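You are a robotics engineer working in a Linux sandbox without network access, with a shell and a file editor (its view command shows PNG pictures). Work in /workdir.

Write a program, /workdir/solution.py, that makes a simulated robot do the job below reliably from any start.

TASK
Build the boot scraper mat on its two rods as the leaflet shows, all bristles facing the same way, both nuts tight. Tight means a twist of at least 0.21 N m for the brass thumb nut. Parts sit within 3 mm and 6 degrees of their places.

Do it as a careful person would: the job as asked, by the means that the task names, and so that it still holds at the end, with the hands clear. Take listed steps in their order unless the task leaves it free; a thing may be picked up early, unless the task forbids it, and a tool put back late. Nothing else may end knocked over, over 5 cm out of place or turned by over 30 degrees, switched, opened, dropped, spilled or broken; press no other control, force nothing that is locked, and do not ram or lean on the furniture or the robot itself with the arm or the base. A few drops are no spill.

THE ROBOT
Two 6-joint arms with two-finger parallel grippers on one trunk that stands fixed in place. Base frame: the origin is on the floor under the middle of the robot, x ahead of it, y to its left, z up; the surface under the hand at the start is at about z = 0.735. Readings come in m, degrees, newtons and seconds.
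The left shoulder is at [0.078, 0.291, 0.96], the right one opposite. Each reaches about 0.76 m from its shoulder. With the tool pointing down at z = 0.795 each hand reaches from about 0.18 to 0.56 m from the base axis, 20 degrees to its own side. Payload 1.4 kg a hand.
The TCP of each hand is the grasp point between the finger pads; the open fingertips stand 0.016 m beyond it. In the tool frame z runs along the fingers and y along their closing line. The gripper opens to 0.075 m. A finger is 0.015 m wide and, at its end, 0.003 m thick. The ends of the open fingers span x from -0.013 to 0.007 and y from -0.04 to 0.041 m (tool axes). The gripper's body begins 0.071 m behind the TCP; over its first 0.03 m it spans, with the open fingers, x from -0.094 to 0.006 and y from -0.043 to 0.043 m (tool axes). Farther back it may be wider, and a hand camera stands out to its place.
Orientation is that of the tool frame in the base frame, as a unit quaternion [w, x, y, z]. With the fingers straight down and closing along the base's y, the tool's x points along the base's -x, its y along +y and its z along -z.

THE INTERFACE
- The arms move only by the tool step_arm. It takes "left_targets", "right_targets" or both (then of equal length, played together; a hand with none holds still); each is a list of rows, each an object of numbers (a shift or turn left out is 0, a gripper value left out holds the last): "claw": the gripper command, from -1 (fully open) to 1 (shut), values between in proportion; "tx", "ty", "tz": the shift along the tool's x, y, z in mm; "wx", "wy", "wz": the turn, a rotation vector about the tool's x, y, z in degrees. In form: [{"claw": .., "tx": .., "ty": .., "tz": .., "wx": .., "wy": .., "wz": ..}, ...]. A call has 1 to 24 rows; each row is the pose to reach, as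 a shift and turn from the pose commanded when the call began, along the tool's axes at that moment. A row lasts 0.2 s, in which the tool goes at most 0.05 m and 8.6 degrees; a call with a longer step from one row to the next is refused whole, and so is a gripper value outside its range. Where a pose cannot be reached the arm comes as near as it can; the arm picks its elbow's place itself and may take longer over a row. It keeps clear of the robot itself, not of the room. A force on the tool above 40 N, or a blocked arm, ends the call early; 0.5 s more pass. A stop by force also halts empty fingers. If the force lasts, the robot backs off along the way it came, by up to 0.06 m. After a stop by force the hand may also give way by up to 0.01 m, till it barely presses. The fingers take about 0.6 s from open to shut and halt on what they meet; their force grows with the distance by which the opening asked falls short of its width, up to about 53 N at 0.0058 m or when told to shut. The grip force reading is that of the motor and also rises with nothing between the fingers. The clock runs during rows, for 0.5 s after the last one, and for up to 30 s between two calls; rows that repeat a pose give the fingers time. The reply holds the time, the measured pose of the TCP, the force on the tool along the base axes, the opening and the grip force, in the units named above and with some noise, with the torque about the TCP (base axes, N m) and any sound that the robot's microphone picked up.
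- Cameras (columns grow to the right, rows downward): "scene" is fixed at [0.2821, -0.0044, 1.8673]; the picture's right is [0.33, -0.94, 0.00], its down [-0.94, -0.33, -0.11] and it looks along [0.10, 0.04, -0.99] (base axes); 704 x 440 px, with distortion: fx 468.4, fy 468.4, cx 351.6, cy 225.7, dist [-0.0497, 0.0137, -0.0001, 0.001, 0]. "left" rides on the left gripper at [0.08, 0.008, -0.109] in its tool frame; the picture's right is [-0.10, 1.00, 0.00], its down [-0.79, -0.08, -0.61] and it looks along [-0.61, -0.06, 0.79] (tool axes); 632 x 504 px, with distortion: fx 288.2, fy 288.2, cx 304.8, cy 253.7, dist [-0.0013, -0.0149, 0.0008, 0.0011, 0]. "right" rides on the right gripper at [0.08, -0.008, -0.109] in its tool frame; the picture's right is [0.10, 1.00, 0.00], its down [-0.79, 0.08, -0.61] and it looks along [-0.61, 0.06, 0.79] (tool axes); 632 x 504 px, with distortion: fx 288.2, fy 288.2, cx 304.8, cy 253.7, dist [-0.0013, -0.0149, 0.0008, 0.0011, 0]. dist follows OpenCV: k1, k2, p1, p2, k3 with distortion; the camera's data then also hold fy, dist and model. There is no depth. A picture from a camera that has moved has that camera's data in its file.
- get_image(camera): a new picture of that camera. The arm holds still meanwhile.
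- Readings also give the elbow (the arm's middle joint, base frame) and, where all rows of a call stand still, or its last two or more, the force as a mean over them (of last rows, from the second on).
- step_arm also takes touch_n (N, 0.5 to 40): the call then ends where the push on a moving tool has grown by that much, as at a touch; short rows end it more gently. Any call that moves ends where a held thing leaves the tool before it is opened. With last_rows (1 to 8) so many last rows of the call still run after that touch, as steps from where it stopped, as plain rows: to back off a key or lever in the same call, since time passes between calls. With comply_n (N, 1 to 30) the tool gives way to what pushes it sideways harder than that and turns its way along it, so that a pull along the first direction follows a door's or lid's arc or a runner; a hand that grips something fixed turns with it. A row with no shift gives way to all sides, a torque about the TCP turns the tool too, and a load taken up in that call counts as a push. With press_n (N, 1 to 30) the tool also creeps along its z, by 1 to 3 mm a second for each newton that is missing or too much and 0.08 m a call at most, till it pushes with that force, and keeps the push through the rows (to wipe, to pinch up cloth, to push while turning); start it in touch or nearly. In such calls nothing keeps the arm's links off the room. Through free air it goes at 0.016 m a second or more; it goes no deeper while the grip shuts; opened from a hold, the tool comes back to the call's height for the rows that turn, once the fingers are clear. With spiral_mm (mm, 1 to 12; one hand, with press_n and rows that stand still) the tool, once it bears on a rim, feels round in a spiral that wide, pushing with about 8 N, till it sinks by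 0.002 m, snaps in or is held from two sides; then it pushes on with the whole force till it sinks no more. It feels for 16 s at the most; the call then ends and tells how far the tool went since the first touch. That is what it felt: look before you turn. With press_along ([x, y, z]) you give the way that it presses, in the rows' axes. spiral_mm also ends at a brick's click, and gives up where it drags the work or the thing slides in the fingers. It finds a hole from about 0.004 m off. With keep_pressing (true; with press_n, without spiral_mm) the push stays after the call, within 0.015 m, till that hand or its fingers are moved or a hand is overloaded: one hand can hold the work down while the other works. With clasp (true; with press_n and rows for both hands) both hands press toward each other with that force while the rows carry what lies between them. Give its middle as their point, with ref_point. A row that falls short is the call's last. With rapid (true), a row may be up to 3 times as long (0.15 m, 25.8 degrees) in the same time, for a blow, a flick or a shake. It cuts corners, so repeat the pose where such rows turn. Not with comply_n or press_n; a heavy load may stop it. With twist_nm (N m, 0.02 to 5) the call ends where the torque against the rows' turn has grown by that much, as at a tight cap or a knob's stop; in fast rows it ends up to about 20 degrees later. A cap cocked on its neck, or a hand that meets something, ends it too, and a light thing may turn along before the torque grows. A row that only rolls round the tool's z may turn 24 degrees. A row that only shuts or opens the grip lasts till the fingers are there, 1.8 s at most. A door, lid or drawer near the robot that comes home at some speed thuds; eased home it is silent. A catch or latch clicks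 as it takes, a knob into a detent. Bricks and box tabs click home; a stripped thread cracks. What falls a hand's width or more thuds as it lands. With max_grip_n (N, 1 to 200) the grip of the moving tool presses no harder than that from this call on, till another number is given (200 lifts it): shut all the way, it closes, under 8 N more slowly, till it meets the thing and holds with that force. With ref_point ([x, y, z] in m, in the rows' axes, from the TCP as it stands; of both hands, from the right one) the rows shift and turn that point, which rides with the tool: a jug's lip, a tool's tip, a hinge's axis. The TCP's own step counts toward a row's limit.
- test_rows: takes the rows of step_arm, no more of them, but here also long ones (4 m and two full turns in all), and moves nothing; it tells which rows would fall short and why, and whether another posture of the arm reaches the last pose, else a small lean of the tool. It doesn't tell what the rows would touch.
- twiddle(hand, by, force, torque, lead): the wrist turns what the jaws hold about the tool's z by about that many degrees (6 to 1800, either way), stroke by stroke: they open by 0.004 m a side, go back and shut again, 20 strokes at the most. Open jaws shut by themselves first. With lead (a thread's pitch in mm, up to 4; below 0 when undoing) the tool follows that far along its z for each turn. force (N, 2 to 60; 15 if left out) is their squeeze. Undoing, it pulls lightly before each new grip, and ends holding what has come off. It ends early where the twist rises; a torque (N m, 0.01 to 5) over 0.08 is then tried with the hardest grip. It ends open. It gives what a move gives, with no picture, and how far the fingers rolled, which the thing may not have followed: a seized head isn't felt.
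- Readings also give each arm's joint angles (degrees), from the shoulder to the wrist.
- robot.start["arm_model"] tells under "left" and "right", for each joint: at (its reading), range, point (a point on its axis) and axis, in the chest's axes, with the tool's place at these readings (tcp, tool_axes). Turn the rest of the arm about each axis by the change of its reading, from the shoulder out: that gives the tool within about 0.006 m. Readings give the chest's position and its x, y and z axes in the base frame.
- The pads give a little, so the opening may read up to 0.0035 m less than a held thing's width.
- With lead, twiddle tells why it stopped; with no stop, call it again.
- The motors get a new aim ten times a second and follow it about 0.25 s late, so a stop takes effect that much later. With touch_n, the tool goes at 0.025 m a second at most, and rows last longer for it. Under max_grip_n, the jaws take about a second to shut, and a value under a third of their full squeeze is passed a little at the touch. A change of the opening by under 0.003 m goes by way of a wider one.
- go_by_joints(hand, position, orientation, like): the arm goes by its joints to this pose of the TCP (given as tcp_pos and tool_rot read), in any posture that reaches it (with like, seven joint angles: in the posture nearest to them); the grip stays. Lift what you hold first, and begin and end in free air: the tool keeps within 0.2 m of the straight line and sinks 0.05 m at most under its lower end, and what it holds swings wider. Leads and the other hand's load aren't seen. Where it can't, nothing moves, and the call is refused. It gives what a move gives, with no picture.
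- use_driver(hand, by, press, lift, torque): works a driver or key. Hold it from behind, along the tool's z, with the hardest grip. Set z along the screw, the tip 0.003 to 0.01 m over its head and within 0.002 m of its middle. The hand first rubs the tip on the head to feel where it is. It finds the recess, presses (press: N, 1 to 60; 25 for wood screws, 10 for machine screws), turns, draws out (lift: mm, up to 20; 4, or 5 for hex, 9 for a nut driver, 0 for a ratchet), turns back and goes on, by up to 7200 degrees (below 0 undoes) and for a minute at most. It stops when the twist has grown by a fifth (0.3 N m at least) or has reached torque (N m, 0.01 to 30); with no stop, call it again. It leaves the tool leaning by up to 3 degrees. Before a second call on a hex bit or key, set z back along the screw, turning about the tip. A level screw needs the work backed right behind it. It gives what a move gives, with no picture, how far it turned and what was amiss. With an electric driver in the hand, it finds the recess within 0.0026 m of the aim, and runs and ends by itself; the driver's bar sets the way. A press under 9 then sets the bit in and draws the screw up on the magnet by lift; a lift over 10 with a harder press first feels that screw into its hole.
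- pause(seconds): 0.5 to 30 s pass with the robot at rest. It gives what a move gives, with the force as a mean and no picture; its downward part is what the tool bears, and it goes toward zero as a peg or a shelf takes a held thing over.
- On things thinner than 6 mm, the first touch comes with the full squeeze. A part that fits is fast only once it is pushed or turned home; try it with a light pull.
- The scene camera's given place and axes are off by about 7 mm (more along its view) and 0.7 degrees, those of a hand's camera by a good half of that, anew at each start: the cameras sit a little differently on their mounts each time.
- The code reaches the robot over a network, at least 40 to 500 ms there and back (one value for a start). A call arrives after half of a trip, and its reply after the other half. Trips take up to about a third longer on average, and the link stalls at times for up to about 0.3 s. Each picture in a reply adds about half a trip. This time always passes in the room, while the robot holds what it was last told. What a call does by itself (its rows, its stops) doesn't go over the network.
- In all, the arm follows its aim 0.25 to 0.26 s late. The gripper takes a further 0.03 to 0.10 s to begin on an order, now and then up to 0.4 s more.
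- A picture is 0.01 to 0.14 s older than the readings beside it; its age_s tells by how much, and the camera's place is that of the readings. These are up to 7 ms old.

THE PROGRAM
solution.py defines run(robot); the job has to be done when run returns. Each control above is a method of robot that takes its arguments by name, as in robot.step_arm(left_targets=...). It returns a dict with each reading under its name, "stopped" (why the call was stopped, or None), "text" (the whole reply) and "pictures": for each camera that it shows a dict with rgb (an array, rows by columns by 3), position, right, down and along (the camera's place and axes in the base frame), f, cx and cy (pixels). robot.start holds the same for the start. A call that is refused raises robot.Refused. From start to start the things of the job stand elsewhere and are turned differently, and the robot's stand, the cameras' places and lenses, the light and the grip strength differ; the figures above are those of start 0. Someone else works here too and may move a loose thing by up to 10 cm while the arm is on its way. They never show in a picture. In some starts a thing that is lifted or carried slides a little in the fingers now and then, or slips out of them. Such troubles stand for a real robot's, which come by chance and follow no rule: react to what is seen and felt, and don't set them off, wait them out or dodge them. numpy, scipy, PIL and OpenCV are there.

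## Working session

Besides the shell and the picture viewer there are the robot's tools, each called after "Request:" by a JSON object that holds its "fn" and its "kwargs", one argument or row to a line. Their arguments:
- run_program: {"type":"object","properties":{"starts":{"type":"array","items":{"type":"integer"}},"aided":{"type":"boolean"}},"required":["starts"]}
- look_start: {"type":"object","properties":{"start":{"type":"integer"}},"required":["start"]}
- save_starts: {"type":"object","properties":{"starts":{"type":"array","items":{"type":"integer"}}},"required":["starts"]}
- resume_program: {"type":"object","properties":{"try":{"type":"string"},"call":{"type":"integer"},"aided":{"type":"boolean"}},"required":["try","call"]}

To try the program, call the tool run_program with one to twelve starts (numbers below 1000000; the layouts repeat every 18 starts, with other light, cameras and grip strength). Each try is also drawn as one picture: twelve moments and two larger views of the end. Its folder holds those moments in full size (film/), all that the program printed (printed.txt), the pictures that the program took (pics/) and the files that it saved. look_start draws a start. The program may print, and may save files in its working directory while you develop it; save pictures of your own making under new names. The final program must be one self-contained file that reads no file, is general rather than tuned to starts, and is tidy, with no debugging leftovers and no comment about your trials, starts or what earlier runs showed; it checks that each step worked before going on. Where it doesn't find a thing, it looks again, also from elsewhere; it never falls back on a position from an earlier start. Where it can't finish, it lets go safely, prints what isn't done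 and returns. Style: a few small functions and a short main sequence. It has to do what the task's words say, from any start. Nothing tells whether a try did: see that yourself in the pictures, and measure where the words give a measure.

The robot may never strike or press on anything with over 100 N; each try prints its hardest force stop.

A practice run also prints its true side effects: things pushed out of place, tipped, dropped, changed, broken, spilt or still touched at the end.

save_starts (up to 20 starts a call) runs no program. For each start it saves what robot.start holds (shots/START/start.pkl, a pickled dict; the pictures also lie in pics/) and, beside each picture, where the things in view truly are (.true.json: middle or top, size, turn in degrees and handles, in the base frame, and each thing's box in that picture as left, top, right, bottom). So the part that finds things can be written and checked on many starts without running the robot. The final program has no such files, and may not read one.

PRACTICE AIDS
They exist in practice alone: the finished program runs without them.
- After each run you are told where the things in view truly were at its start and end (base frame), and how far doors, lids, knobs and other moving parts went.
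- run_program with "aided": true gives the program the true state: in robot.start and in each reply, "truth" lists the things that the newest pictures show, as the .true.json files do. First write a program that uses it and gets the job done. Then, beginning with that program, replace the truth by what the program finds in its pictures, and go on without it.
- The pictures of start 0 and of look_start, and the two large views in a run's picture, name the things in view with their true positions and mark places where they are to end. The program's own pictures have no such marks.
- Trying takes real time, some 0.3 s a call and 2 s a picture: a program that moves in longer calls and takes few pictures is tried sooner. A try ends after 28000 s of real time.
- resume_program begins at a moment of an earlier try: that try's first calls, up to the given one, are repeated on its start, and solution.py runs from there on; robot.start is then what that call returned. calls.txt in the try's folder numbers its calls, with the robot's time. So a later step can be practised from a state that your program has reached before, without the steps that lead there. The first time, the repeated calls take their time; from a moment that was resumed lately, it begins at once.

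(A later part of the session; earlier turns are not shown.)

Request:
{"fn": "run_program", "kwargs": {
  "starts": [18,22,27,35]
}}

```text
start 18: the program ran to its end; ended at 3982 s after 1752 calls; force stops 0; side effects: none; picture: runs/012_start18/film.png
truly, at the start (base frame, m): coir bristle bar middle [0.441, 0.174, 0.758], turned 0.0 degrees; black spacer middle [0.369, -0.096, 0.755], turned -55.0 degrees; black spacer middle [0.405, -0.018, 0.755], turned 128.0 degrees; dark wooden slat middle [0.442, -0.245, 0.756], turned 0.0 degrees; black spacer middle [0.319, -0.116, 0.755], turned 42.0 degrees; black spacer middle [0.278, -0.261, 0.755], turned -95.0 degrees; coir bristle bar middle [0.441, 0.251, 0.758], turned 0.0 degrees; black spacer middle [0.313, -0.051, 0.755], turned -15.0 degrees; black spacer middle [0.275, 0.071, 0.755], turned -69.0 degrees; dark wooden slat middle [0.442, -0.315, 0.756], turned 0.0 degrees; black spacer middle [0.536, 0.048, 0.755], turned 137.0 degrees; black spacer middle [0.281, 0.003, 0.755], turned 103.0 degrees; coir bristle bar middle [0.441, 0.328, 0.758], turned 0.0 degrees; dark wooden slat middle [0.447, -0.429, 0.756], turned 178.0 degrees; wide washer middle [0.321, 0.107, 0.76], turned 90.0 degrees; wide washer middle [0.386, 0.107, 0.76], turned 90.0 degrees
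truly, at the end (base frame, m): coir bristle bar middle [0.472, -0.034, 0.776], turned -90.0 degrees; dark wooden slat middle [0.476, -0.034, 0.94], turned -90.0 degrees; black spacer middle [0.476, -0.13, 0.829], turned -19.0 degrees; coir bristle bar middle [0.471, -0.034, 0.848], turned -90.0 degrees; dark wooden slat middle [0.476, -0.034, 0.884], turned 90.0 degrees; black spacer middle [0.476, -0.129, 0.795], turned 87.0 degrees; black spacer middle [0.476, -0.13, 0.867], turned -16.0 degrees; coir bristle bar middle [0.472, -0.035, 0.92], turned -90.0 degrees; dark wooden slat middle [0.477, -0.035, 0.812], turned -90.0 degrees; brass thumb nut middle [0.476, -0.129, 0.965], turned -48.0 degrees; brass thumb nut middle [0.477, 0.061, 0.958], turned 98.0 degrees
124 306 a spacer is not where it was
372 811 the spacer does not go onto its rod
902 1806 a washer is not where it was
1136 2435 a nut slipped out of the left hand
1384 3154 the nut does not get tight
1429 3240 no nut is seen
1459 3308 a nut is not where it was
1485 3372 no nut is seen
1643 3705 a nut slipped out of the right hand
1671 3779 no nut is seen
1698 3843 no nut is seen
1724 3910 no nut is seen
1751 3974 no nut is seen
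Not done: no nut is seen 1
end 1752 3982 7805

start 22: the program ran to its end; ended at 2453 s after 1435 calls; force stops 0; side effects: mat nut1 is still touched; picture: runs/012_start22/film.png
truly, at the start (base frame, m): coir bristle bar middle [0.441, 0.124, 0.758], turned 0.0 degrees; black spacer middle [0.278, -0.033, 0.755], turned 58.0 degrees; black spacer middle [0.427, 0.062, 0.755], turned 71.0 degrees; dark wooden slat middle [0.442, -0.295, 0.756], turned 0.0 degrees; black spacer middle [0.536, -0.113, 0.755], turned 142.0 degrees; black spacer middle [0.334, -0.015, 0.755], turned 82.0 degrees; coir bristle bar middle [0.441, 0.201, 0.758], turned 0.0 degrees; black spacer middle [0.446, -0.25, 0.755], turned 91.0 degrees; black spacer middle [0.526, -0.161, 0.755], turned 112.0 degrees; dark wooden slat middle [0.442, -0.365, 0.756], turned 0.0 degrees; black spacer middle [0.395, -0.087, 0.755], turned 63.0 degrees; black spacer middle [0.339, -0.156, 0.755], turned 143.0 degrees; coir bristle bar middle [0.441, 0.278, 0.758], turned 0.0 degrees; dark wooden slat middle [0.386, -0.511, 0.754], turned 40.0 degrees; wide washer middle [0.321, 0.057, 0.76], turned 90.0 degrees; wide washer middle [0.386, 0.057, 0.76], turned 90.0 degrees
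truly, at the end (base frame, m): coir bristle bar middle [0.472, -0.086, 0.848], turned -90.0 degrees; black spacer middle [0.476, -0.18, 0.901], turned -60.0 degrees; black spacer middle [0.477, -0.18, 0.795], turned 81.0 degrees; dark wooden slat middle [0.477, -0.084, 0.884], turned 90.0 degrees; black spacer middle [0.477, 0.01, 0.901], turned 19.0 degrees; black spacer middle [0.476, -0.181, 0.867], turned 3.0 degrees; coir bristle bar middle [0.472, -0.086, 0.92], turned -90.0 degrees; black spacer middle [0.476, -0.181, 0.829], turned 179.0 degrees; dark wooden slat middle [0.476, -0.085, 0.94], turned -90.0 degrees; black spacer middle [0.477, 0.01, 0.867], turned -129.0 degrees; coir bristle bar middle [0.472, -0.085, 0.776], turned -90.0 degrees; dark wooden slat middle [0.477, -0.085, 0.812], turned -90.0 degrees; wide washer middle [0.476, -0.18, 0.95], turned -19.0 degrees; wide washer middle [0.476, 0.009, 0.949], turned 71.0 degrees; brass thumb nut middle [0.477, 0.01, 0.958], turned 4.0 degrees; brass thumb nut middle [0.226, 0.42, 1.049], turned -160.0 degrees
274 542 a bristle bar is not where it was
733 1377 a washer is not where it was
822 1542 the nut does not get tight
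965 1960 a nut slipped out of the left hand
1061 2100 the nut does not go onto its rod
1124 2160 the nut does not go onto its rod
1213 2237 the nut does not go onto its rod
1279 2299 the nut does not go onto its rod
1350 2367 the nut does not go onto its rod
1433 2444 the nut does not go onto its rod
Not done: the nut does not go onto its rod 2
end 1435 2453 5451

start 27: the program ran to its end; ended at 2581 s after 1755 calls; force stops 0; side effects: mat nut0 is still touched; picture: runs/012_start27/film.png
truly, at the start (base frame, m): coir bristle bar middle [0.491, 0.174, 0.758], turned 0.0 degrees; black spacer middle [0.329, 0.046, 0.755], turned -61.0 degrees; black spacer middle [0.396, 0.058, 0.755], turned 20.0 degrees; dark wooden slat middle [0.491, -0.245, 0.756], turned 0.0 degrees; black spacer middle [0.332, -0.088, 0.755], turned -159.0 degrees; black spacer middle [0.34, -0.024, 0.755], turned -5.0 degrees; coir bristle bar middle [0.491, 0.251, 0.758], turned 0.0 degrees; black spacer middle [0.471, -0.172, 0.755], turned -160.0 degrees; black spacer middle [0.591, -0.028, 0.755], turned -156.0 degrees; dark wooden slat middle [0.491, -0.315, 0.756], turned 0.0 degrees; black spacer middle [0.341, -0.177, 0.755], turned 11.0 degrees; black spacer middle [0.446, -0.003, 0.755], turned 53.0 degrees; coir bristle bar middle [0.451, 0.366, 0.758], turned -179.0 degrees; dark wooden slat middle [0.488, -0.466, 0.753], turned 129.0 degrees; wide washer middle [0.371, 0.107, 0.76], turned 90.0 degrees; wide washer middle [0.436, 0.107, 0.76], turned 90.0 degrees
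truly, at the end (base frame, m): coir bristle bar middle [0.523, -0.036, 0.776], turned -90.0 degrees; black spacer middle [0.527, -0.13, 0.829], turned 0.0 degrees; dark wooden slat middle [0.526, -0.034, 0.94], turned -90.0 degrees; black spacer middle [0.527, 0.06, 0.901], turned -78.0 degrees; black spacer middle [0.527, -0.13, 0.867], turned -96.0 degrees; coir bristle bar middle [0.522, -0.034, 0.848], turned -90.0 degrees; dark wooden slat middle [0.527, -0.035, 0.884], turned 90.0 degrees; black spacer middle [0.527, 0.06, 0.867], turned -49.0 degrees; black spacer middle [0.527, -0.129, 0.795], turned 22.0 degrees; coir bristle bar middle [0.522, -0.035, 0.92], turned -90.0 degrees; dark wooden slat middle [0.527, -0.035, 0.812], turned -90.0 degrees; wide washer middle [0.526, -0.13, 0.95], turned -12.0 degrees; wide washer middle [0.527, 0.06, 0.95], turned 77.0 degrees; brass thumb nut middle [0.232, 0.419, 1.048], turned -169.0 degrees; brass thumb nut middle [0.527, 0.06, 0.958], turned 47.0 degrees
814 1328 the washer does not go onto its rod
1115 1907 a nut slipped out of the left hand
1149 1977 a nut is not where it was
1286 2159 the nut does not go onto its rod
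1406 2260 the nut does not go onto its rod
1475 2325 the nut does not go onto its rod
1548 2392 the nut does not go onto its rod
1629 2466 the nut does not go onto its rod
1753 2572 the nut does not go onto its rod
Not done: the nut does not go onto its rod 2
end 1755 2580 5698

start 35: the program ran to its end; ended at 2713 s after 1613 calls; force stops 0; side effects: mat nut0 is still touched; picture: runs/012_start35/film.png
truly, at the start (base frame, m): coir bristle bar middle [0.542, 0.224, 0.758], turned 0.0 degrees; black spacer middle [0.631, 0.013, 0.755], turned -160.0 degrees; black spacer middle [0.489, 0.105, 0.755], turned 117.0 degrees; dark wooden slat middle [0.542, -0.195, 0.756], turned 0.0 degrees; black spacer middle [0.636, 0.061, 0.755], turned 172.0 degrees; black spacer middle [0.418, -0.318, 0.755], turned -102.0 degrees; coir bristle bar middle [0.542, 0.301, 0.758], turned 0.0 degrees; black spacer middle [0.401, 0.094, 0.755], turned 169.0 degrees; black spacer middle [0.515, 0.051, 0.755], turned -156.0 degrees; dark wooden slat middle [0.542, -0.265, 0.756], turned 0.0 degrees; black spacer middle [0.487, -0.013, 0.755], turned 90.0 degrees; black spacer middle [0.398, -0.147, 0.755], turned 28.0 degrees; coir bristle bar middle [0.538, 0.452, 0.746], turned -179.0 degrees; dark wooden slat middle [0.57, -0.41, 0.752], turned 15.0 degrees; wide washer middle [0.422, 0.157, 0.76], turned 90.0 degrees; wide washer middle [0.487, 0.157, 0.76], turned 90.0 degrees
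truly, at the end (base frame, m): coir bristle bar middle [0.572, 0.014, 0.776], turned -90.0 degrees; black spacer middle [0.577, 0.109, 0.867], turned -60.0 degrees; dark wooden slat middle [0.577, 0.014, 0.884], turned 90.0 degrees; coir bristle bar middle [0.572, 0.014, 0.848], turned -90.0 degrees; black spacer middle [0.577, 0.109, 0.901], turned -100.0 degrees; dark wooden slat middle [0.576, 0.015, 0.94], turned 90.0 degrees; black spacer middle [0.577, -0.081, 0.795], turned 68.0 degrees; coir bristle bar middle [0.572, 0.015, 0.92], turned -90.0 degrees; dark wooden slat middle [0.577, 0.015, 0.812], turned 90.0 degrees; wide washer middle [0.576, -0.08, 0.95], turned 57.0 degrees; wide washer middle [0.576, 0.109, 0.949], turned 110.0 degrees; brass thumb nut middle [0.221, 0.416, 1.045], turned -178.0 degrees; brass thumb nut middle [0.577, 0.11, 0.958], turned 90.0 degrees
84 181 no free way for the right arm
167 332 a spacer is not where it was
707 1201 the spacer does not go onto its rod
908 1521 a washer is not where it was
1025 1727 the nut does not get tight
1202 2251 a nut slipped out of the left hand
1332 2417 the nut does not go onto its rod
1386 2476 the nut does not go onto its rod
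1435 2528 the nut does not go onto its rod
1497 2589 the nut does not go onto its rod
1544 2638 the nut does not go onto its rod
1610 2702 the nut does not go onto its rod
Not done: the nut does not go onto its rod 2
end 1613 2713 5858
```

```bash
cd /workdir; cat tmp/o1.txt tmp/o2.txt; grep -n "stroke\|tighten\|closed nut\|FAILED\|CHECKPOINT.*nut\|seated nut" runs/012_start27/debug.txt | cut -c1-170 | head -150
```

```text
2 [ 0.53 -0.04] t953 n391 Lsp8 PUT Rsp8 PUT Rsp3 PUT| Lbr8 n40 d60| Rsp8 d82| Rsp8 d82| Rsl8 n36 d7| Rsp8 d46| Rsp8 d46| Lbr8 n26 d14| Rsp8 d7| Rsp8 d7| Rsl8 n36 d0| Rsp8 d7| Rsp8 d7| Lbr8 n38 d6| Rsl5 n7 d16| Rwa8 d4| Rwa8 d4| Lnu8 s100| Rnu8 s120|
3 [ 0.58 -0.04] t3524 n1713 Lnu8 PUT Rsp8 PUT Lsp8 PUT Rsp0 PUT| Lbr8 n40 d38| Lsp8 d82| Rsp8 d82| Rsl8 n40 d7| Lsp8 d46| Rsp8 d46| Lbr9 n1 d7| Lsp8 d7| Rsp8 d7| Rsl8 n1 d0| Lsp8 d7| Rsp8 d7| Lbr8 n40 d18| Rsl8 n8 d16| Lwa8 d4| Rwa8 d4| Lnu8 s50 <<the nut does not get tight>> s50 <<the nut does not get tight>> s50 <<the nut does not get tight>> s50 <<the nut does not get tight>>
8 [ 0.58 -0.04] t3501 n1708 Lsp8 PUT Rsp8 PUT Rnu8 PUT Rsp4 PUT| Lbr8 n40 d38| Lsp8 d82| Rsp8 d82| Rsl8 n40 d7| Lsp8 d46| Rsp8 d46| Lbr8 n40 d7| Lsp8 d7| Rsp8 d7| Rsl8 n1 d0| Lsp8 d7| Rsp8 d7| Lbr8 n34 d18| Rsl8 n40 d16| Lwa8 d4| Rwa8 d4| Lnu8 s50 <<the nut does not get tight>> s50 <<the nut does not get tight>> s50 <<the nut does not get tight>> s50 <<the nut does not get tight>>
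15 [ 0.53 -0.18] t1011 n412 Rsp8 PUT Rsp4 PUT| Rbr6 n3 d38| Rsp8 d82| Rsp8 d82| Rsl8 n23 d0| Rsp8 d46| Rsp8 d46| Lbr8 n40 d108| Rsp8 d7| Rsp8 d7| Rsl8 n21 d0| Rsp8 d7| Rsp8 d7| Lbr8 n40 d36| Rsl8 n26 d16| Rwa8 d4| Rwa8 d4| Rnu8 s110| Rnu5 PUT Rnu8 s120|
4 [ 0.48 -0.08] t915 n380 Rsp8 PUT Rsp8 PUT| Lbr8 n29 d158| Rsp8 d82| Rsp8 d82| Rsl8 n6 d7| Rsp8 d46| Rsp8 d46| Lbr8 n35 d108| Rsp8 d7| Rsp8 d7| Rsl8 n25 d0| Rsp8 d7| Rsp8 d7| Lbr8 n28 d12| Rsl8 n5 d16| Rwa8 d4| Rwa8 d4| Lnu8 s110| Rnu8 s120|
6 [ 0.53 -0.08] t916 n385 Rnu8 PUT Rsp7 PUT Rsp6 PUT| Lbr8 n37 d128| Lsp8 d82| Rsp8 d82| Rsl8 n40 d0| Lsp8 d46| Rsp8 d46| Lbr8 n40 d58| Lsp8 d7| Rsp8 d7| Rsl8 n30 d0| Lsp8 d7| Rsp8 d7| Lbr8 n40 d6| Rsl8 n26 d16| Lwa8 d4| Rwa8 d4| Lnu8 s70| Rnu8 s110|
9 [ 0.53 -0.04] t914 n381 Rsp8 PUT| Lbr8 n36 d60| Rsp8 d82| Rsp8 d82| Rsl8 n33 d7| Rsp8 d46| Rsp8 d46| Lbr8 n39 d14| Rsp8 d7| Rsp8 d7| Rsl8 n32 d0| Rsp8 d7| Rsp8 d7| Lbr8 n11 d36| Rsl8 n11 d16| Rwa8 d4| Rwa8 d4| Lnu8 s100| Rnu7 PUT Rnu8 s120|
10 [ 0.43 -0.04] t978 n414 Lnu8 PUT Lsp8 PUT Rsp8 PUT Rsp8 PUT Lsp8 PUT| Lbr8 n18 d165| Lsp8 d82| Lsp8 d82| Rsl8 n13 d130| Lsp8 d46| Lsp8 d46| Lbr8 n13 d108| Lsp8 d7| Lsp8 d7| Rsl8 n13 d59| Lsp8 d7| Lsp8 d7| Lbr8 n17 d36| Rsl8 n9 d16| Lwa8 d4| Lwa8 d4| Lnu8 s120| Rnu8 s120|
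11 [0.48 0.02] t998 n419 Rnu8 PUT Lsp8 PUT Lsp7 PUT Rsp7 PUT Lsp6 PUT| Lbr8 n20 d68| Rsp8 d82| Rsp8 d82| Rsl8 n25 d43| Rsp8 d46| Rsp8 d46| Lbr8 n20 d7| Rsp8 d7| Rsp8 d7| Rsl8 n22 d13| Lsp8 d7| Rsp8 d7| Lbr8 n1 d0| Rsl8 n29 d16| Lwa8 d4| Rwa8 d4| Lnu8 s120| Rnu8 s120|
7 [ 0.38 -0.08] t1042 n435 Rsp8 PUT| Lbr8 n20 d180| Lsp8 d82| Rsp8 d82| Rsl8 n5 d130| Lsp8 d46| Rsp8 d46| Lbr8 n15 d108| Lsp8 d7| Rsp6 PUT Rsp8 d7| Rsl8 n10 d59| Rsp2 PUT Lsp8 d7| Rsp0 PUT Rsp8 d7| Lbr8 PUT Rbr8 n3 d24| Rsl8 n3 d16| Lwa8 d4| Rwa8 d4| Rnu8 s120| Rnu7 PUT Rnu8 s120|
17 [0.58 0.02] t3271 n1442 Lsp8 PUT Lsp8 PUT Lsp8 PUT| Lbr8 n40 d38| Lsp8 d82| Rsp8 d82| Rsl8 n40 d7| Lsp8 d46| Rsp8 d46| Lbr8 n40 d0| Lsp8 d7| Rsp8 d7| Rsl8 n40 d7| Lsp8 d7| Rsp8 d7| Lbr5 n10 d6| Rsl8 n40 d16| Lwa8 d4| Rwa8 d4| Lnu8 s80 <<the nut does not get tight>> s80 <<the nut does not get tight>> s80 <<the nut does not get tight>> s80 <<the nut does not get tight>>
13 [ 0.43 -0.08] t973 n401 Rnu8 PUT Lsp8 PUT Rsp7 PUT| Lbr8 n23 d180| Rsp7 d82| Rsp8 d82| Rsl8 n16 d130| Rsp8 d46| Rsp8 d46| Lbr8 n21 d108| Rsp8 d7| Rsp8 d7| Rsl8 n14 d59| Rsp8 d7| Rsp8 d7| Lbr8 n13 d36| Rsl8 n8 d16| Rwa8 d4| Rwa8 d4| Lnu8 s120| Rnu8 s120|
14 [ 0.48 -0.04] t1015 n417 Lsp8 PUT Lsp8 PUT Lsp8 PUT Rsp7 PUT| Lbr8 n26 d113| Lsp8 d82| Rsp8 d82| Rsl8 n25 d14| Lsp8 d46| Rsp8 d46| Lbr8 n24 d36| Lsp8 d7| Rsp8 d7| Rsl8 n16 d0| Lsp8 d7| Rsp8 d7| Lbr8 n24 d36| Rsl8 n5 d16| Lwa8 d4| Rwa8 d4| Lnu8 s120| Rnu8 s120|
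16 [ 0.48 -0.04] t998 n418 Rnu8 PUT Lsp8 PUT Lsp8 PUT Lsp8 PUT Lsp8 PUT| Lbr8 n27 d113| Rsp8 d82| Rsp8 d82| Rsl8 n25 d14| Lsp8 d46| Rsp8 d46| Lbr8 n33 d36| Lsp8 d7| Rsp8 d7| Rsl8 n20 d0| Lsp8 d7| Rsp8 d7| Lbr8 n22 d36| Rsl8 n11 d16| Lwa8 d4| Rwa8 d4| Lnu8 s120| Rnu8 s120|
1 [0.48 0.02] t978 n414 Rnu8 PUT Lsp8 PUT Rsp8 PUT Rsp8 PUT Lsp8 PUT| Lbr8 n24 d68| Rsp8 d82| Rsp8 d82| Rsl8 n20 d43| Rsp8 d46| Rsp8 d46| Lbr8 n19 d7| Rsp8 d7| Rsp8 d7| Rsl8 n20 d13| Lsp8 d7| Rsp8 d7| Lbr8 n12 d36| Rsl8 n19 d16| Lwa8 d4| Rwa8 d4| Lnu8 s120| Rnu8 s120|
5 [ 0.48 -0.18] t1002 n410 Rnu8 PUT Rsp8 PUT Rsp8 PUT Rsp5 PUT| Rbr8 n6 d38| Lsp8 d82| Rsp8 d82| Rsl8 n15 d7| Rsp8 d46| Rsp8 d46| Rbr-1 n1 d36| Lsp8 d7| Rsp8 d7| Rsl8 n17 d0| Rsp8 d7| Rsp8 d7| Rbr8 n1 d0| Rsl8 n11 d16| Rwa8 d4| Rwa8 d4| Rnu8 s120| Rnu8 s120|
12 [ 0.43 -0.14] t950 n408 Rsp8 PUT Rsp8 PUT| Rbr8 n3 d165| Lsp8 d82| Rsp8 d82| Rsl8 n7 d130| Lsp8 d46| Rsp8 d46| Lbr8 PUT Rbr8 n21 d94| Lsp8 d7| Rsp8 d7| Rsl8 n4 d59| Lsp8 d7| Rsp6 d7| Rbr8 PUT Rbr8 n6 d24| Rsl8 n4 d16| Lwa8 d4| Rwa8 d4| Rnu8 s120| Rnu8 s120|
0 [ 0.48 -0.04] t914 n380 Lnu8 PUT Rsp4 PUT| Lbr8 n19 d113| Lsp8 d82| Rsp8 d82| Rsl8 n20 d14| Lsp8 d46| Rsp8 d46| Lbr8 n24 d36| Lsp8 d7| Rsp8 d7| Rsl8 n19 d0| Lsp8 d7| Rsp8 d7| Lbr8 n22 d12| Rsl2 n12 d16| Lwa8 d4| Rwa8 d4| Lnu8 s120| Rnu8 s120|
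1766:[814 1328s c274] FAILED the washer does not go onto its rod
2016:[918 1459s c306] CHECKPOINT 918 before nut [0.095 0.204]
2035:[928 1474s c306] closed nut 0.0286 56.2
2208:[993 1540s c323] CHECKPOINT 993 nut
2209:[993 1540s c323] strokes [ 20  10   0 -10 -20 -30 -40 -50 -60 -70] [ -7.2   1.1  22.2   0.2 140.4   0.4]
2211:[994 1541s c323] closed nut 0.0288 16.7
2214:[996 1548s c323] stroke 0 0.09 [ -0.9   1.7  -1.6   0.3  -0.3 -69.3]
2218:[999 1556s c323] closed nut 0.0285 16.0
2221:[1001 1563s c323] stroke 1 0.01 [  2.    0.3  -2.1   0.8  -0.6 -69.8]
2225:[1004 1570s c323] closed nut 0.0283 15.3
2228:[1006 1578s c323] stroke 2 0.04 [  1.8   0.4  -1.3   1.   -0.7 -69.9]
2232:[1009 1586s c323] closed nut 0.0287 15.1
2235:[1011 1593s c323] stroke 3 0.03 [  0.7   0.5  -1.2   0.9  -0.1 -69.7]
2239:[1014 1601s c323] closed nut 0.0284 13.2
2242:[1016 1608s c323] stroke 4 0.03 [  1.5   0.5  -1.3   1.2  -0.4 -69.9]
2246:[1019 1615s c323] closed nut 0.028 14.9
2249:[1021 1623s c323] stroke 5 0.05 [  1.3   1.   -1.6   1.2  -0.1 -70.2]
2253:[1024 1630s c323] closed nut 0.0287 10.5
2256:[1026 1638s c323] stroke 6 0.02 [  1.4   1.5  -1.4   1.    0.1 -69.9]
2260:[1029 1645s c323] closed nut 0.0285 15.1
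2263:[1031 1652s c323] stroke 7 0.06 [  1.5   0.8  -1.    1.1  -0.5 -70. ]
2267:[1034 1660s c323] closed nut 0.0288 14.6
2270:[1036 1667s c323] stroke 8 0.04 [  1.5   0.5  -1.4   1.   -0.3 -70.1]
2274:[1039 1675s c323] closed nut 0.0282 15.7
2277:[1041 1682s c323] stroke 9 0.06 [  1.4   0.5  -0.7   0.6   0.2 -69.9]
2281:[1044 1690s c323] closed nut 0.0285 15.8
2284:[1046 1697s c323] stroke 10 0.08 [  0.6   0.3  -1.1   0.5   0.  -70.2]
2288:[1049 1705s c323] closed nut 0.0284 13.1
2291:[1051 1712s c323] stroke 11 0.04 [  1.2   0.7  -1.5   1.2  -0.6 -70.3]
2295:[1054 1720s c323] closed nut 0.0286 15.1
2298:[1056 1727s c323] stroke 12 0.02 [  1.6   0.3  -1.1   0.4   0.1 -70. ]
2302:[1059 1735s c323] closed nut 0.0285 14.6
2305:[1061 1742s c323] stroke 13 0.04 [  1.7   0.4  -1.4   1.1  -0.2 -70.1]
2309:[1064 1750s c324] closed nut 0.0282 15.3
2312:[1066 1757s c324] stroke 14 0.06 [  1.2  -0.2  -1.2   0.7  -0.1 -70.1]
2316:[1069 1765s c324] closed nut 0.0285 13.9
2319:[1071 1772s c324] stroke 15 0.04 [  1.3   0.3  -1.1   1.   -0.4 -70.3]
2323:[1074 1780s c324] closed nut 0.0286 14.8
2326:[1076 1787s c324] stroke 16 0.08 [  1.4   0.2  -1.6   0.6   0.  -70.5]
2330:[1079 1795s c324] closed nut 0.0285 14.6
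2333:[1081 1802s c324] stroke 17 0.07 [  1.    0.5  -1.6   0.5   0.3 -70.3]
2337:[1084 1810s c324] closed nut 0.0286 14.8
2340:[1086 1817s c324] stroke 18 0.04 [  0.7  -0.   -1.    0.5   0.  -70.1]
2344:[1089 1825s c324] closed nut 0.0282 14.1
2347:[1091 1832s c324] stroke 19 0.07 [  0.    0.5  -1.2   0.8   0.2 -70.5]
2351:[1094 1840s c324] closed nut 0.0281 14.7
2354:[1096 1848s c324] stroke 20 0.05 [  1.6  -0.3  -1.3   0.8   0.1 -70.2]
2358:[1099 1855s c324] closed nut 0.0283 14.5
2361:[1101 1863s c324] stroke 21 0.03 [  1.    0.1  -1.3   0.8  -0.4 -70. ]
2365:[1104 1871s c324] closed nut 0.0285 14.5
2368:[1106 1878s c324] stroke 22 0.09 [  1.2  -0.3  -1.3   0.4   0.2 -70.3]
2372:[1109 1886s c324] closed nut 0.0286 14.4
2375:[1111 1893s c324] stroke 23 0.12 [  1.1   0.4  -1.6   0.6   0.  -70.1]
2379:[1114 1901s c324] closed nut 0.0284 14.7
2381:[1115 1907s c324] FAILED a nut slipped out of the left hand
2426:[1149 1977s c334] FAILED a nut is not where it was
2478:[1184 2043s c343] closed nut 0.028 55.8
2515:[1205 2078s c345] closed nut 0.0286 55.9
2742:[1286 2159s c365] FAILED the nut does not go onto its rod
3075:[1406 2260s c389] FAILED the nut does not go onto its rod
3277:[1475 2325s c409] FAILED the nut does not go onto its rod
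3490:[1548 2392s c431] FAILED the nut does not go onto its rod
3719:[1629 2466s c453] FAILED the nut does not go onto its rod
4061:[1753 2572s c481] FAILED the nut does not go onto its rod
```

View /workdir/runs/012_start18/film.png

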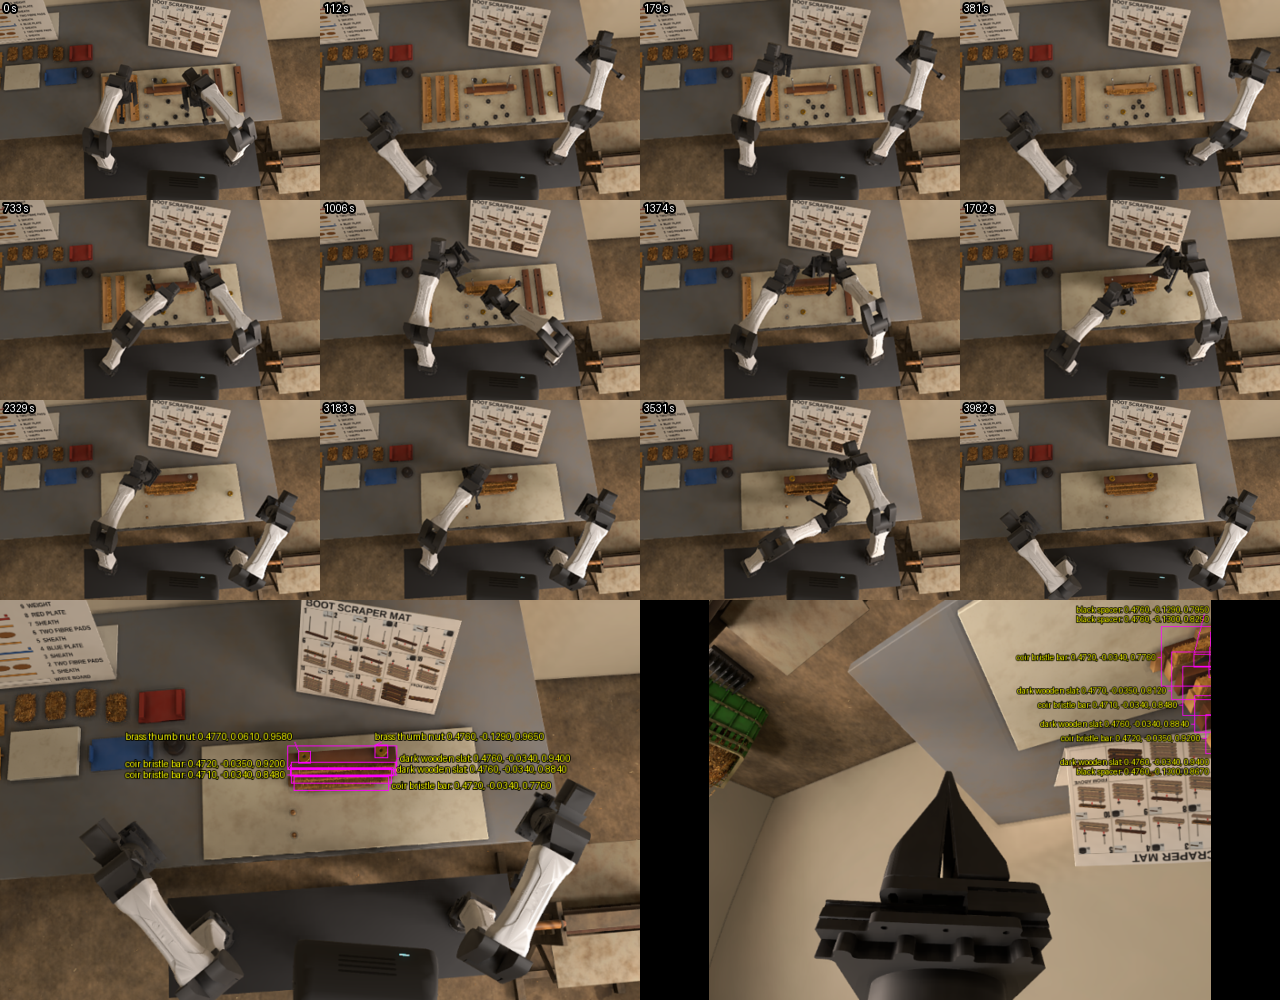

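```bash
cd /workdir; sed -n '2195,2222p;2366,2392p' runs/012_start27/debug.txt | cut -c1-260; echo; for s in 18 22 35; do echo == $s; grep "stroke\|tighten\|FAILED\|CHECKPOINT.*nut\|seated nut" runs/012_start$s/debug.txt | awk '/stroke /{n++; if(n%6!=0) next} {print}' | cut -c1-150 | tail -48; done
```

```text
[989 1534s c322] held nut 0.51 [0.77 0.7 ] [55. 50.] [-0.1 -0.5 -0.1  0.3 -0.3  0. ] sd [0.6 0.3 0.3 0.7 0.5 0. ] tilt [-0.1 -0.3]
[989 1534s c322]    show v195_989_held.jpg
[989 1534s c322] offset 0.1 [ 0.   0.1  0.8  0.3 -0.2  0. ]
[990 1538s c322]    send l 10  err [-2.6  0.1  6.7] F [0.9, -2.3, 4.7] M [0.5, 0.3, 0.01] w 0.0286 
[991 1538s c322] fix left 0.7 0.7 [157.] [ 0.5  1.2  0.  -0.   0.   0.2] sd [0.3 0.2 0.2 0.  0.1 0.1]
[991 1538s c322] rods 0.29 [6.] [ 0.  -0.1  0.   0.   0.  -0. ]
[992 1538s c323] fix right 0.58 0.73 [164.] [-1.9  1.4 -0.4  0.1  0.1  0.2] sd [0.2 0.2 0.2 0.1 0.1 0.1]
[992 1538s c323]    show v196_992_fix.jpg
[992 1538s c323] rods 0.21 [23.] [ 0.1 -0.   0.  -0.   0.  -0. ]
[992 1538s c323] held nut 0.56 [0.81 0.68] [56. 44.] [-0.2 -0.6 -0.2 -0.1 -0.9  0. ] sd [0.7 0.4 0.4 0.7 0.6 0. ] tilt [-1.6 -0.4]
[992 1538s c323]    show v197_992_held.jpg
[992 1538s c323] dipped [-1.3  0.3 -4.1 -0.2 -1.7 -0. ]
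[993 1540s c323]    send l 1  err [-2.5  0.1  6.7] F [0.7, -2.3, 4.3] M [0.34, 0.23, -0.01] w 0.0286 
[993 1540s c323] CHECKPOINT 993 nut
[993 1540s c323] strokes [ 20  10   0 -10 -20 -30 -40 -50 -60 -70] [ -7.2   1.1  22.2   0.2 140.4   0.4]
[994 1541s c323]    send l 1 {'max_grip_n': 14} err [-1.3 -0.1  6. ] F [-1.2, 0.4, 1.7] M [0.12, 0.03, -0.02] w 0.0288 
[994 1541s c323] closed nut 0.0288 16.7
[995 1546s c323]    send l 24 {'twist_nm': 0.2} err [-3.1  0.5  3.1] F [-0.4, 0.6, -0.8] M [-0.01, 0.08, 0.05] w 0.0284 
[996 1548s c323]    send l 6 {'twist_nm': 0.2} err [-2.6  1.   2.5] F [-2.9, 1.1, -1.5] M [-0.03, 0.04, 0.07] w 0.0284 
[996 1548s c323] stroke 0 0.09 [ -0.9   1.7  -1.6   0.3  -0.3 -69.3]
[997 1549s c323]    send l 1  err [-1.5  0.6  2.5] F [-2.1, 0.6, -0.4] M [0.01, 0.01, 0.0] w 0.0456 
[998 1554s c323]    send l 21  err [0.8 1.7 2.8] F [-1.3, 0.7, -1.0] M [-0.02, -0.03, 0.01] w 0.0456 
[999 1556s c323]    send l 1 {'max_grip_n': 14} err [ 0.9 -0.3  1. ] F [1.7, -1.0, 0.3] M [-0.03, 0.02, 0.01] w 0.0285 
[999 1556s c323] closed nut 0.0285 16.0
[1000 1561s c323]    send l 24 {'twist_nm': 0.2} err [-0.5 -2.4  6.1] F [-1.2, 0.4, -0.2] M [-0.1, 0.02, 0.05] w 0.0285 
[1001 1563s c323]    send l 6 {'twist_nm': 0.2} err [-1.5 -2.3  5.8] F [-0.6, -0.7, 0.6] M [-0.01, 0.09, 0.01] w 0.0285 
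[1001 1563s c323] stroke 1 0.01 [  2.    0.3  -2.1   0.8  -0.6 -69.8]
[1002 1564s c323]    send l 1  err [-1.1 -1.1  3.8] F [-1.7, 0.6, -0.4] M [0.01, 0.0, -0.01] w 0.0452 
[1105 1876s c324]    send l 24 {'twist_nm': 0.2} err [-0.5 -3.2 -0.1] F [-1.9, -1.0, -1.0] M [-0.05, -0.01, 0.01] w 0.0286 
[1106 1878s c324]    send l 6 {'twist_nm': 0.2} err [-1.3 -3.4 -0.5] F [-2.6, -0.5, -0.7] M [0.0, -0.07, 0.08] w 0.0286 
[1106 1878s c324] stroke 22 0.09 [  1.2  -0.3  -1.3   0.4   0.2 -70.3]
[1107 1879s c324]    send l 1  err [-1.  -3.3 -0.2] F [-0.3, -0.2, -0.8] M [-0.01, 0.0, -0.01] w 0.0465 
[1108 1884s c324]    send l 21  err [1.5 1.8 3.1] F [-2.7, 1.4, -1.5] M [0.01, 0.02, -0.03] w 0.0465 
[1109 1886s c324]    send l 1 {'max_grip_n': 14} err [2.3 0.4 3.8] F [1.4, -1.2, 1.8] M [0.0, 0.06, -0.01] w 0.0286 
[1109 1886s c324] closed nut 0.0286 14.4
[1110 1892s c324]    send l 24 {'twist_nm': 0.2} err [ 0.1 -3.9  2.5] F [-3.0, 0.0, -0.3] M [-0.01, 0.02, 0.08] w 0.0286 
[1111 1893s c324]    send l 6 {'twist_nm': 0.2} err [-1.4 -3.7  2.1] F [-1.8, -1.9, -1.1] M [0.01, 0.0, 0.11] w 0.0286 
[1111 1893s c324] stroke 23 0.12 [  1.1   0.4  -1.6   0.6   0.  -70.1]
[1112 1894s c324]    send l 1  err [-0.4 -3.5  3.5] F [-0.3, 0.1, -0.4] M [-0.02, 0.0, 0.04] w 0.0464 
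[1113 1899s c324]    send l 21  err [2.  2.1 3.7] F [-2.5, 0.9, -0.8] M [0.03, 0.02, 0.01] w 0.0464 
[1114 1901s c324]    send l 1 {'max_grip_n': 14} err [2.6 0.9 0.7] F [1.3, -0.3, -0.6] M [-0.03, 0.04, -0.03] w 0.0284 
[1114 1901s c324] closed nut 0.0284 14.7
[1115 1907s c324]    send l 24 {'twist_nm': 0.2} err [ 2.9 -8.5  8.3] F [2.0, -0.2, 0.5] M [0.01, 0.01, 0.01] w 0.0093 stopped in row 18 (left hand): the held thing left the tool; the commanded pose is now the measured one stopped in row 18 (left hand): the he
[1115 1907s c324] FAILED a nut slipped out of the left hand
[1116 1910s c324]    send l 14  err [  0.2  -0.6 -11.3] F [0.4, 0.0, 0.4] M [0.0, -0.03, 0.01] w 0.0 
[1117 1914s c324]    send r 17  err [ 3.6  0.5 -1.4] F [1.1, -0.2, 0.2] M [-0.02, 0.02, 0.02] w 0.0403 
[1118 1918s c324]    send l 14  err [-0.1  2.2  2.1] F [-0.7, 0.7, -0.6] M [0.0, -0.02, 0.0] w 0.0 
[1119 1918s c325] fix left 0.72 0.62 [147.] [-1.3  0.  -0.4  0.1 -0.  -0.1] sd [0.2 0.4 0.4 0.1 0.1 0.1]
[1120 1921s c325]    send l 9  err [ 0.   0.2 -4.2] F [-0.3, 0.9, 0.0] M [0.01, -0.06, -0.03] w 0.0 
[1121 1921s c325] fix left 0.75 0.75 [133.] [ 0.4  0.3  0.5  0.1 -0.1 -0.1] sd [0.1 0.5 0.4 0.  0.1 0.1]
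[1122 1924s c325]    send l 10  err [-2.1  0.5  1.1] F [-1.1, 0.5, -0.7] M [-0.01, 0.02, 0.02] w 0.0 
[1123 1924s c326] fix left 0.8 0.33 [241.] [ 0.   3.7 -1.2  0.3 -0.1  0. ] sd [0.2 0.4 0.4 0.1 0.1 0.1]
[1124 1926s c326]    send l 9  err [ 2.3  0.9 -9.4] F [1.6, -0.6, 1.3] M [0.04, 0.04, -0.02] w 0.0 
[1125 1926s c326] fix left 0.73 0.68 [183.] [-0.2 -1.   0.3 -0.  -0.1  0. ] sd [0.2 0.3 0.4 0.1 0.1 0.1]
[1126 1930s c326]    send l 14  err [ 0.3 -2.7 -1.5] F [1.0, -0.8, 0.4] M [-0.04, 0.01, 0.01] w 0.0 

== 18
[1585 3591s c384] tighten 54.1 0.05
[1586 3592s c384] tighten 52.4 0.05
[1587 3594s c384] tighten 50.3 0.02
[1588 3595s c384] tighten 48.2 0.04
[1589 3597s c384] tighten 46.0 0.05
[1590 3598s c384] tighten 44.2 0.04
[1591 3600s c384] tighten 42.3 0.05
[1592 3601s c384] tighten 40.2 0.02
[1593 3603s c384] tighten 38.1 0.04
[1594 3604s c384] tighten 36.3 0.06
[1595 3606s c384] tighten 34.3 0.05
[1596 3607s c384] tighten 32.4 0.02
[1597 3609s c384] tighten 30.4 0.07
[1598 3610s c384] tighten 28.4 0.04
[1599 3612s c384] tighten 26.5 0.05
[1600 3613s c384] tighten 24.5 0.06
[1601 3615s c384] tighten 22.5 0.07
[1602 3616s c384] tighten 20.5 0.07
[1603 3618s c384] tighten 17.9 0.06
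[1604 3619s c384] tighten 16.1 0.0
[1605 3621s c384] tighten 14.5 0.02
[1606 3622s c384] tighten 12.8 0.03
[1607 3624s c384] tighten 10.9 0.06
[1608 3625s c384] tighten 8.5 0.05
[1609 3627s c384] tighten 6.3 0.08
[1610 3628s c384] tighten 4.2 0.06
[1611 3630s c384] tighten 2.3 0.09
[1612 3632s c384] tighten 0.6 0.04
[1613 3633s c384] tighten -1.6 0.06
[1614 3634s c384] tighten -4.0 0.09
[1615 3636s c384] tighten -5.5 0.05
[1616 3638s c384] tighten -7.6 0.09
[1617 3639s c384] tighten -9.6 -0.0
[1618 3640s c384] tighten -11.8 0.08
[1619 3642s c384] tighten -13.5 0.07
[1620 3644s c384] tighten -15.3 0.06
[1621 3645s c384] tighten -17.4 0.06
[1622 3646s c384] tighten -19.7 0.04
[1623 3648s c384] tighten -21.4 0.05
[1624 3650s c384] tighten -23.5 0.08
[1625 3651s c384] tighten -25.8 0.1
[1626 3653s c384] tighten -27.6 0.07
[1632 3672s c384] stroke 1 0.09 [  2.4   4.4  -2.7   4.5  -2.6 -29.8]
[1643 3705s c384] FAILED a nut slipped out of the right hand
[1671 3779s c393] FAILED no nut is seen
[1698 3843s c403] FAILED no nut is seen
[1724 3910s c412] FAILED no nut is seen
[1751 3974s c421] FAILED no nut is seen
== 22
[274 542s c100] FAILED a bristle bar is not where it was
[733 1377s c265] FAILED a washer is not where it was
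[789 1485s c285] CHECKPOINT 789 before nut [0.095 0.204]
[814 1521s c292] CHECKPOINT 814 nut
[814 1521s c292] strokes [ 20  10   0 -10 -20 -30 -40 -50 -60 -70 -80] [ -4.    1.2  22.4  -0.4 139.3  -1.2]
[822 1542s c292] FAILED the nut does not get tight
[824 1549s c295] seated nut 0.34 [0.45] [72.] [ 0.4  0.2  3.9  0.2 -0.3 -0. ]
[826 1554s c299] seated nut 0.36 [0.66 0.76] [72. 72.] [-0.1 -0.1  7.3  0.8 -0.8  0. ]
[827 1556s c299] CHECKPOINT 827 nut
[830 1564s c300] strokes [ 20  10   0 -10 -20 -30 -40 -50 -60 -70 -80 -90] [ -6.2   0.   20.1   0.  138.    0. ]
[858 1646s c300] stroke 4 0.01 [  2.5   0.2  -1.2   0.7  -0.4 -90.3]
[894 1750s c300] stroke 10 0.04 [  2.3   0.8  -1.    1.1  -0.1 -89.9]
[930 1853s c301] stroke 16 0.05 [  1.9   0.2  -1.3   0.5  -0.2 -89.5]
[965 1960s c301] FAILED a nut slipped out of the left hand
[1061 2100s c332] FAILED the nut does not go onto its rod
[1124 2160s c351] FAILED the nut does not go onto its rod
[1213 2237s c370] FAILED the nut does not go onto its rod
[1279 2299s c390] FAILED the nut does not go onto its rod
[1350 2367s c411] FAILED the nut does not go onto its rod
[1433 2444s c433] FAILED the nut does not go onto its rod
== 35
[84 181s c41] FAILED no free way for the right arm
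[167 332s c60] FAILED a spacer is not where it was
[707 1201s c213] FAILED the spacer does not go onto its rod
[908 1521s c267] FAILED a washer is not where it was
[974 1644s c287] CHECKPOINT 974 before nut [0.095 0.204]
[1016 1702s c293] CHECKPOINT 1016 nut
[1016 1702s c293] strokes [ 10   0 -10 -20 -30 -40 -50] [ -7.1   0.9  23.5   0.2 139.5   0.5]
[1025 1727s c293] FAILED the nut does not get tight
[1027 1732s c296] seated nut 0.19 [0.23] [68.] [ 0.1 -0.2  0.2 -0.1  0.   0. ]
[1029 1740s c299] seated nut 0.39 [0.69 0.75] [70. 72.] [-0.4 -0.5  7.5  0.7 -0.6  0. ]
[1030 1742s c299] CHECKPOINT 1030 nut
[1040 1759s c300] strokes [ 20  10   0 -10 -20 -30 -40 -50] [ -6.2   0.   20.1   0.  138.    0. ]
[1058 1816s c300] stroke 4 0.08 [  0.8   2.4  -0.7   0.1   0.1 -49.8]
[1082 1889s c300] stroke 10 0.07 [  1.    1.   -1.4   0.4   0.5 -49.5]
[1106 1961s c300] stroke 16 0.01 [  0.8   2.2  -0.1   0.6   0.2 -49.5]
[1130 2034s c301] stroke 22 0.05 [  0.3   1.3  -0.8   0.8   0.1 -49.2]
[1154 2107s c301] stroke 28 0.08 [ -0.1   2.2  -1.    0.6   0.3 -49.5]
[1178 2181s c301] stroke 34 0.13 [ -0.    2.2  -0.1   0.2   0.6 -48.5]
[1188 2211s c301] tighten -48.8 0.02
[1198 2240s c301] tighten -48.3 -0.04
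[1202 2251s c301] FAILED a nut slipped out of the left hand
[1332 2417s c335] FAILED the nut does not go onto its rod
[1386 2476s c352] FAILED the nut does not go onto its rod
[1435 2528s c369] FAILED the nut does not go onto its rod
[1497 2589s c388] FAILED the nut does not go onto its rod
[1544 2638s c405] FAILED the nut does not go onto its rod
[1610 2702s c426] FAILED the nut does not go onto its rod
```

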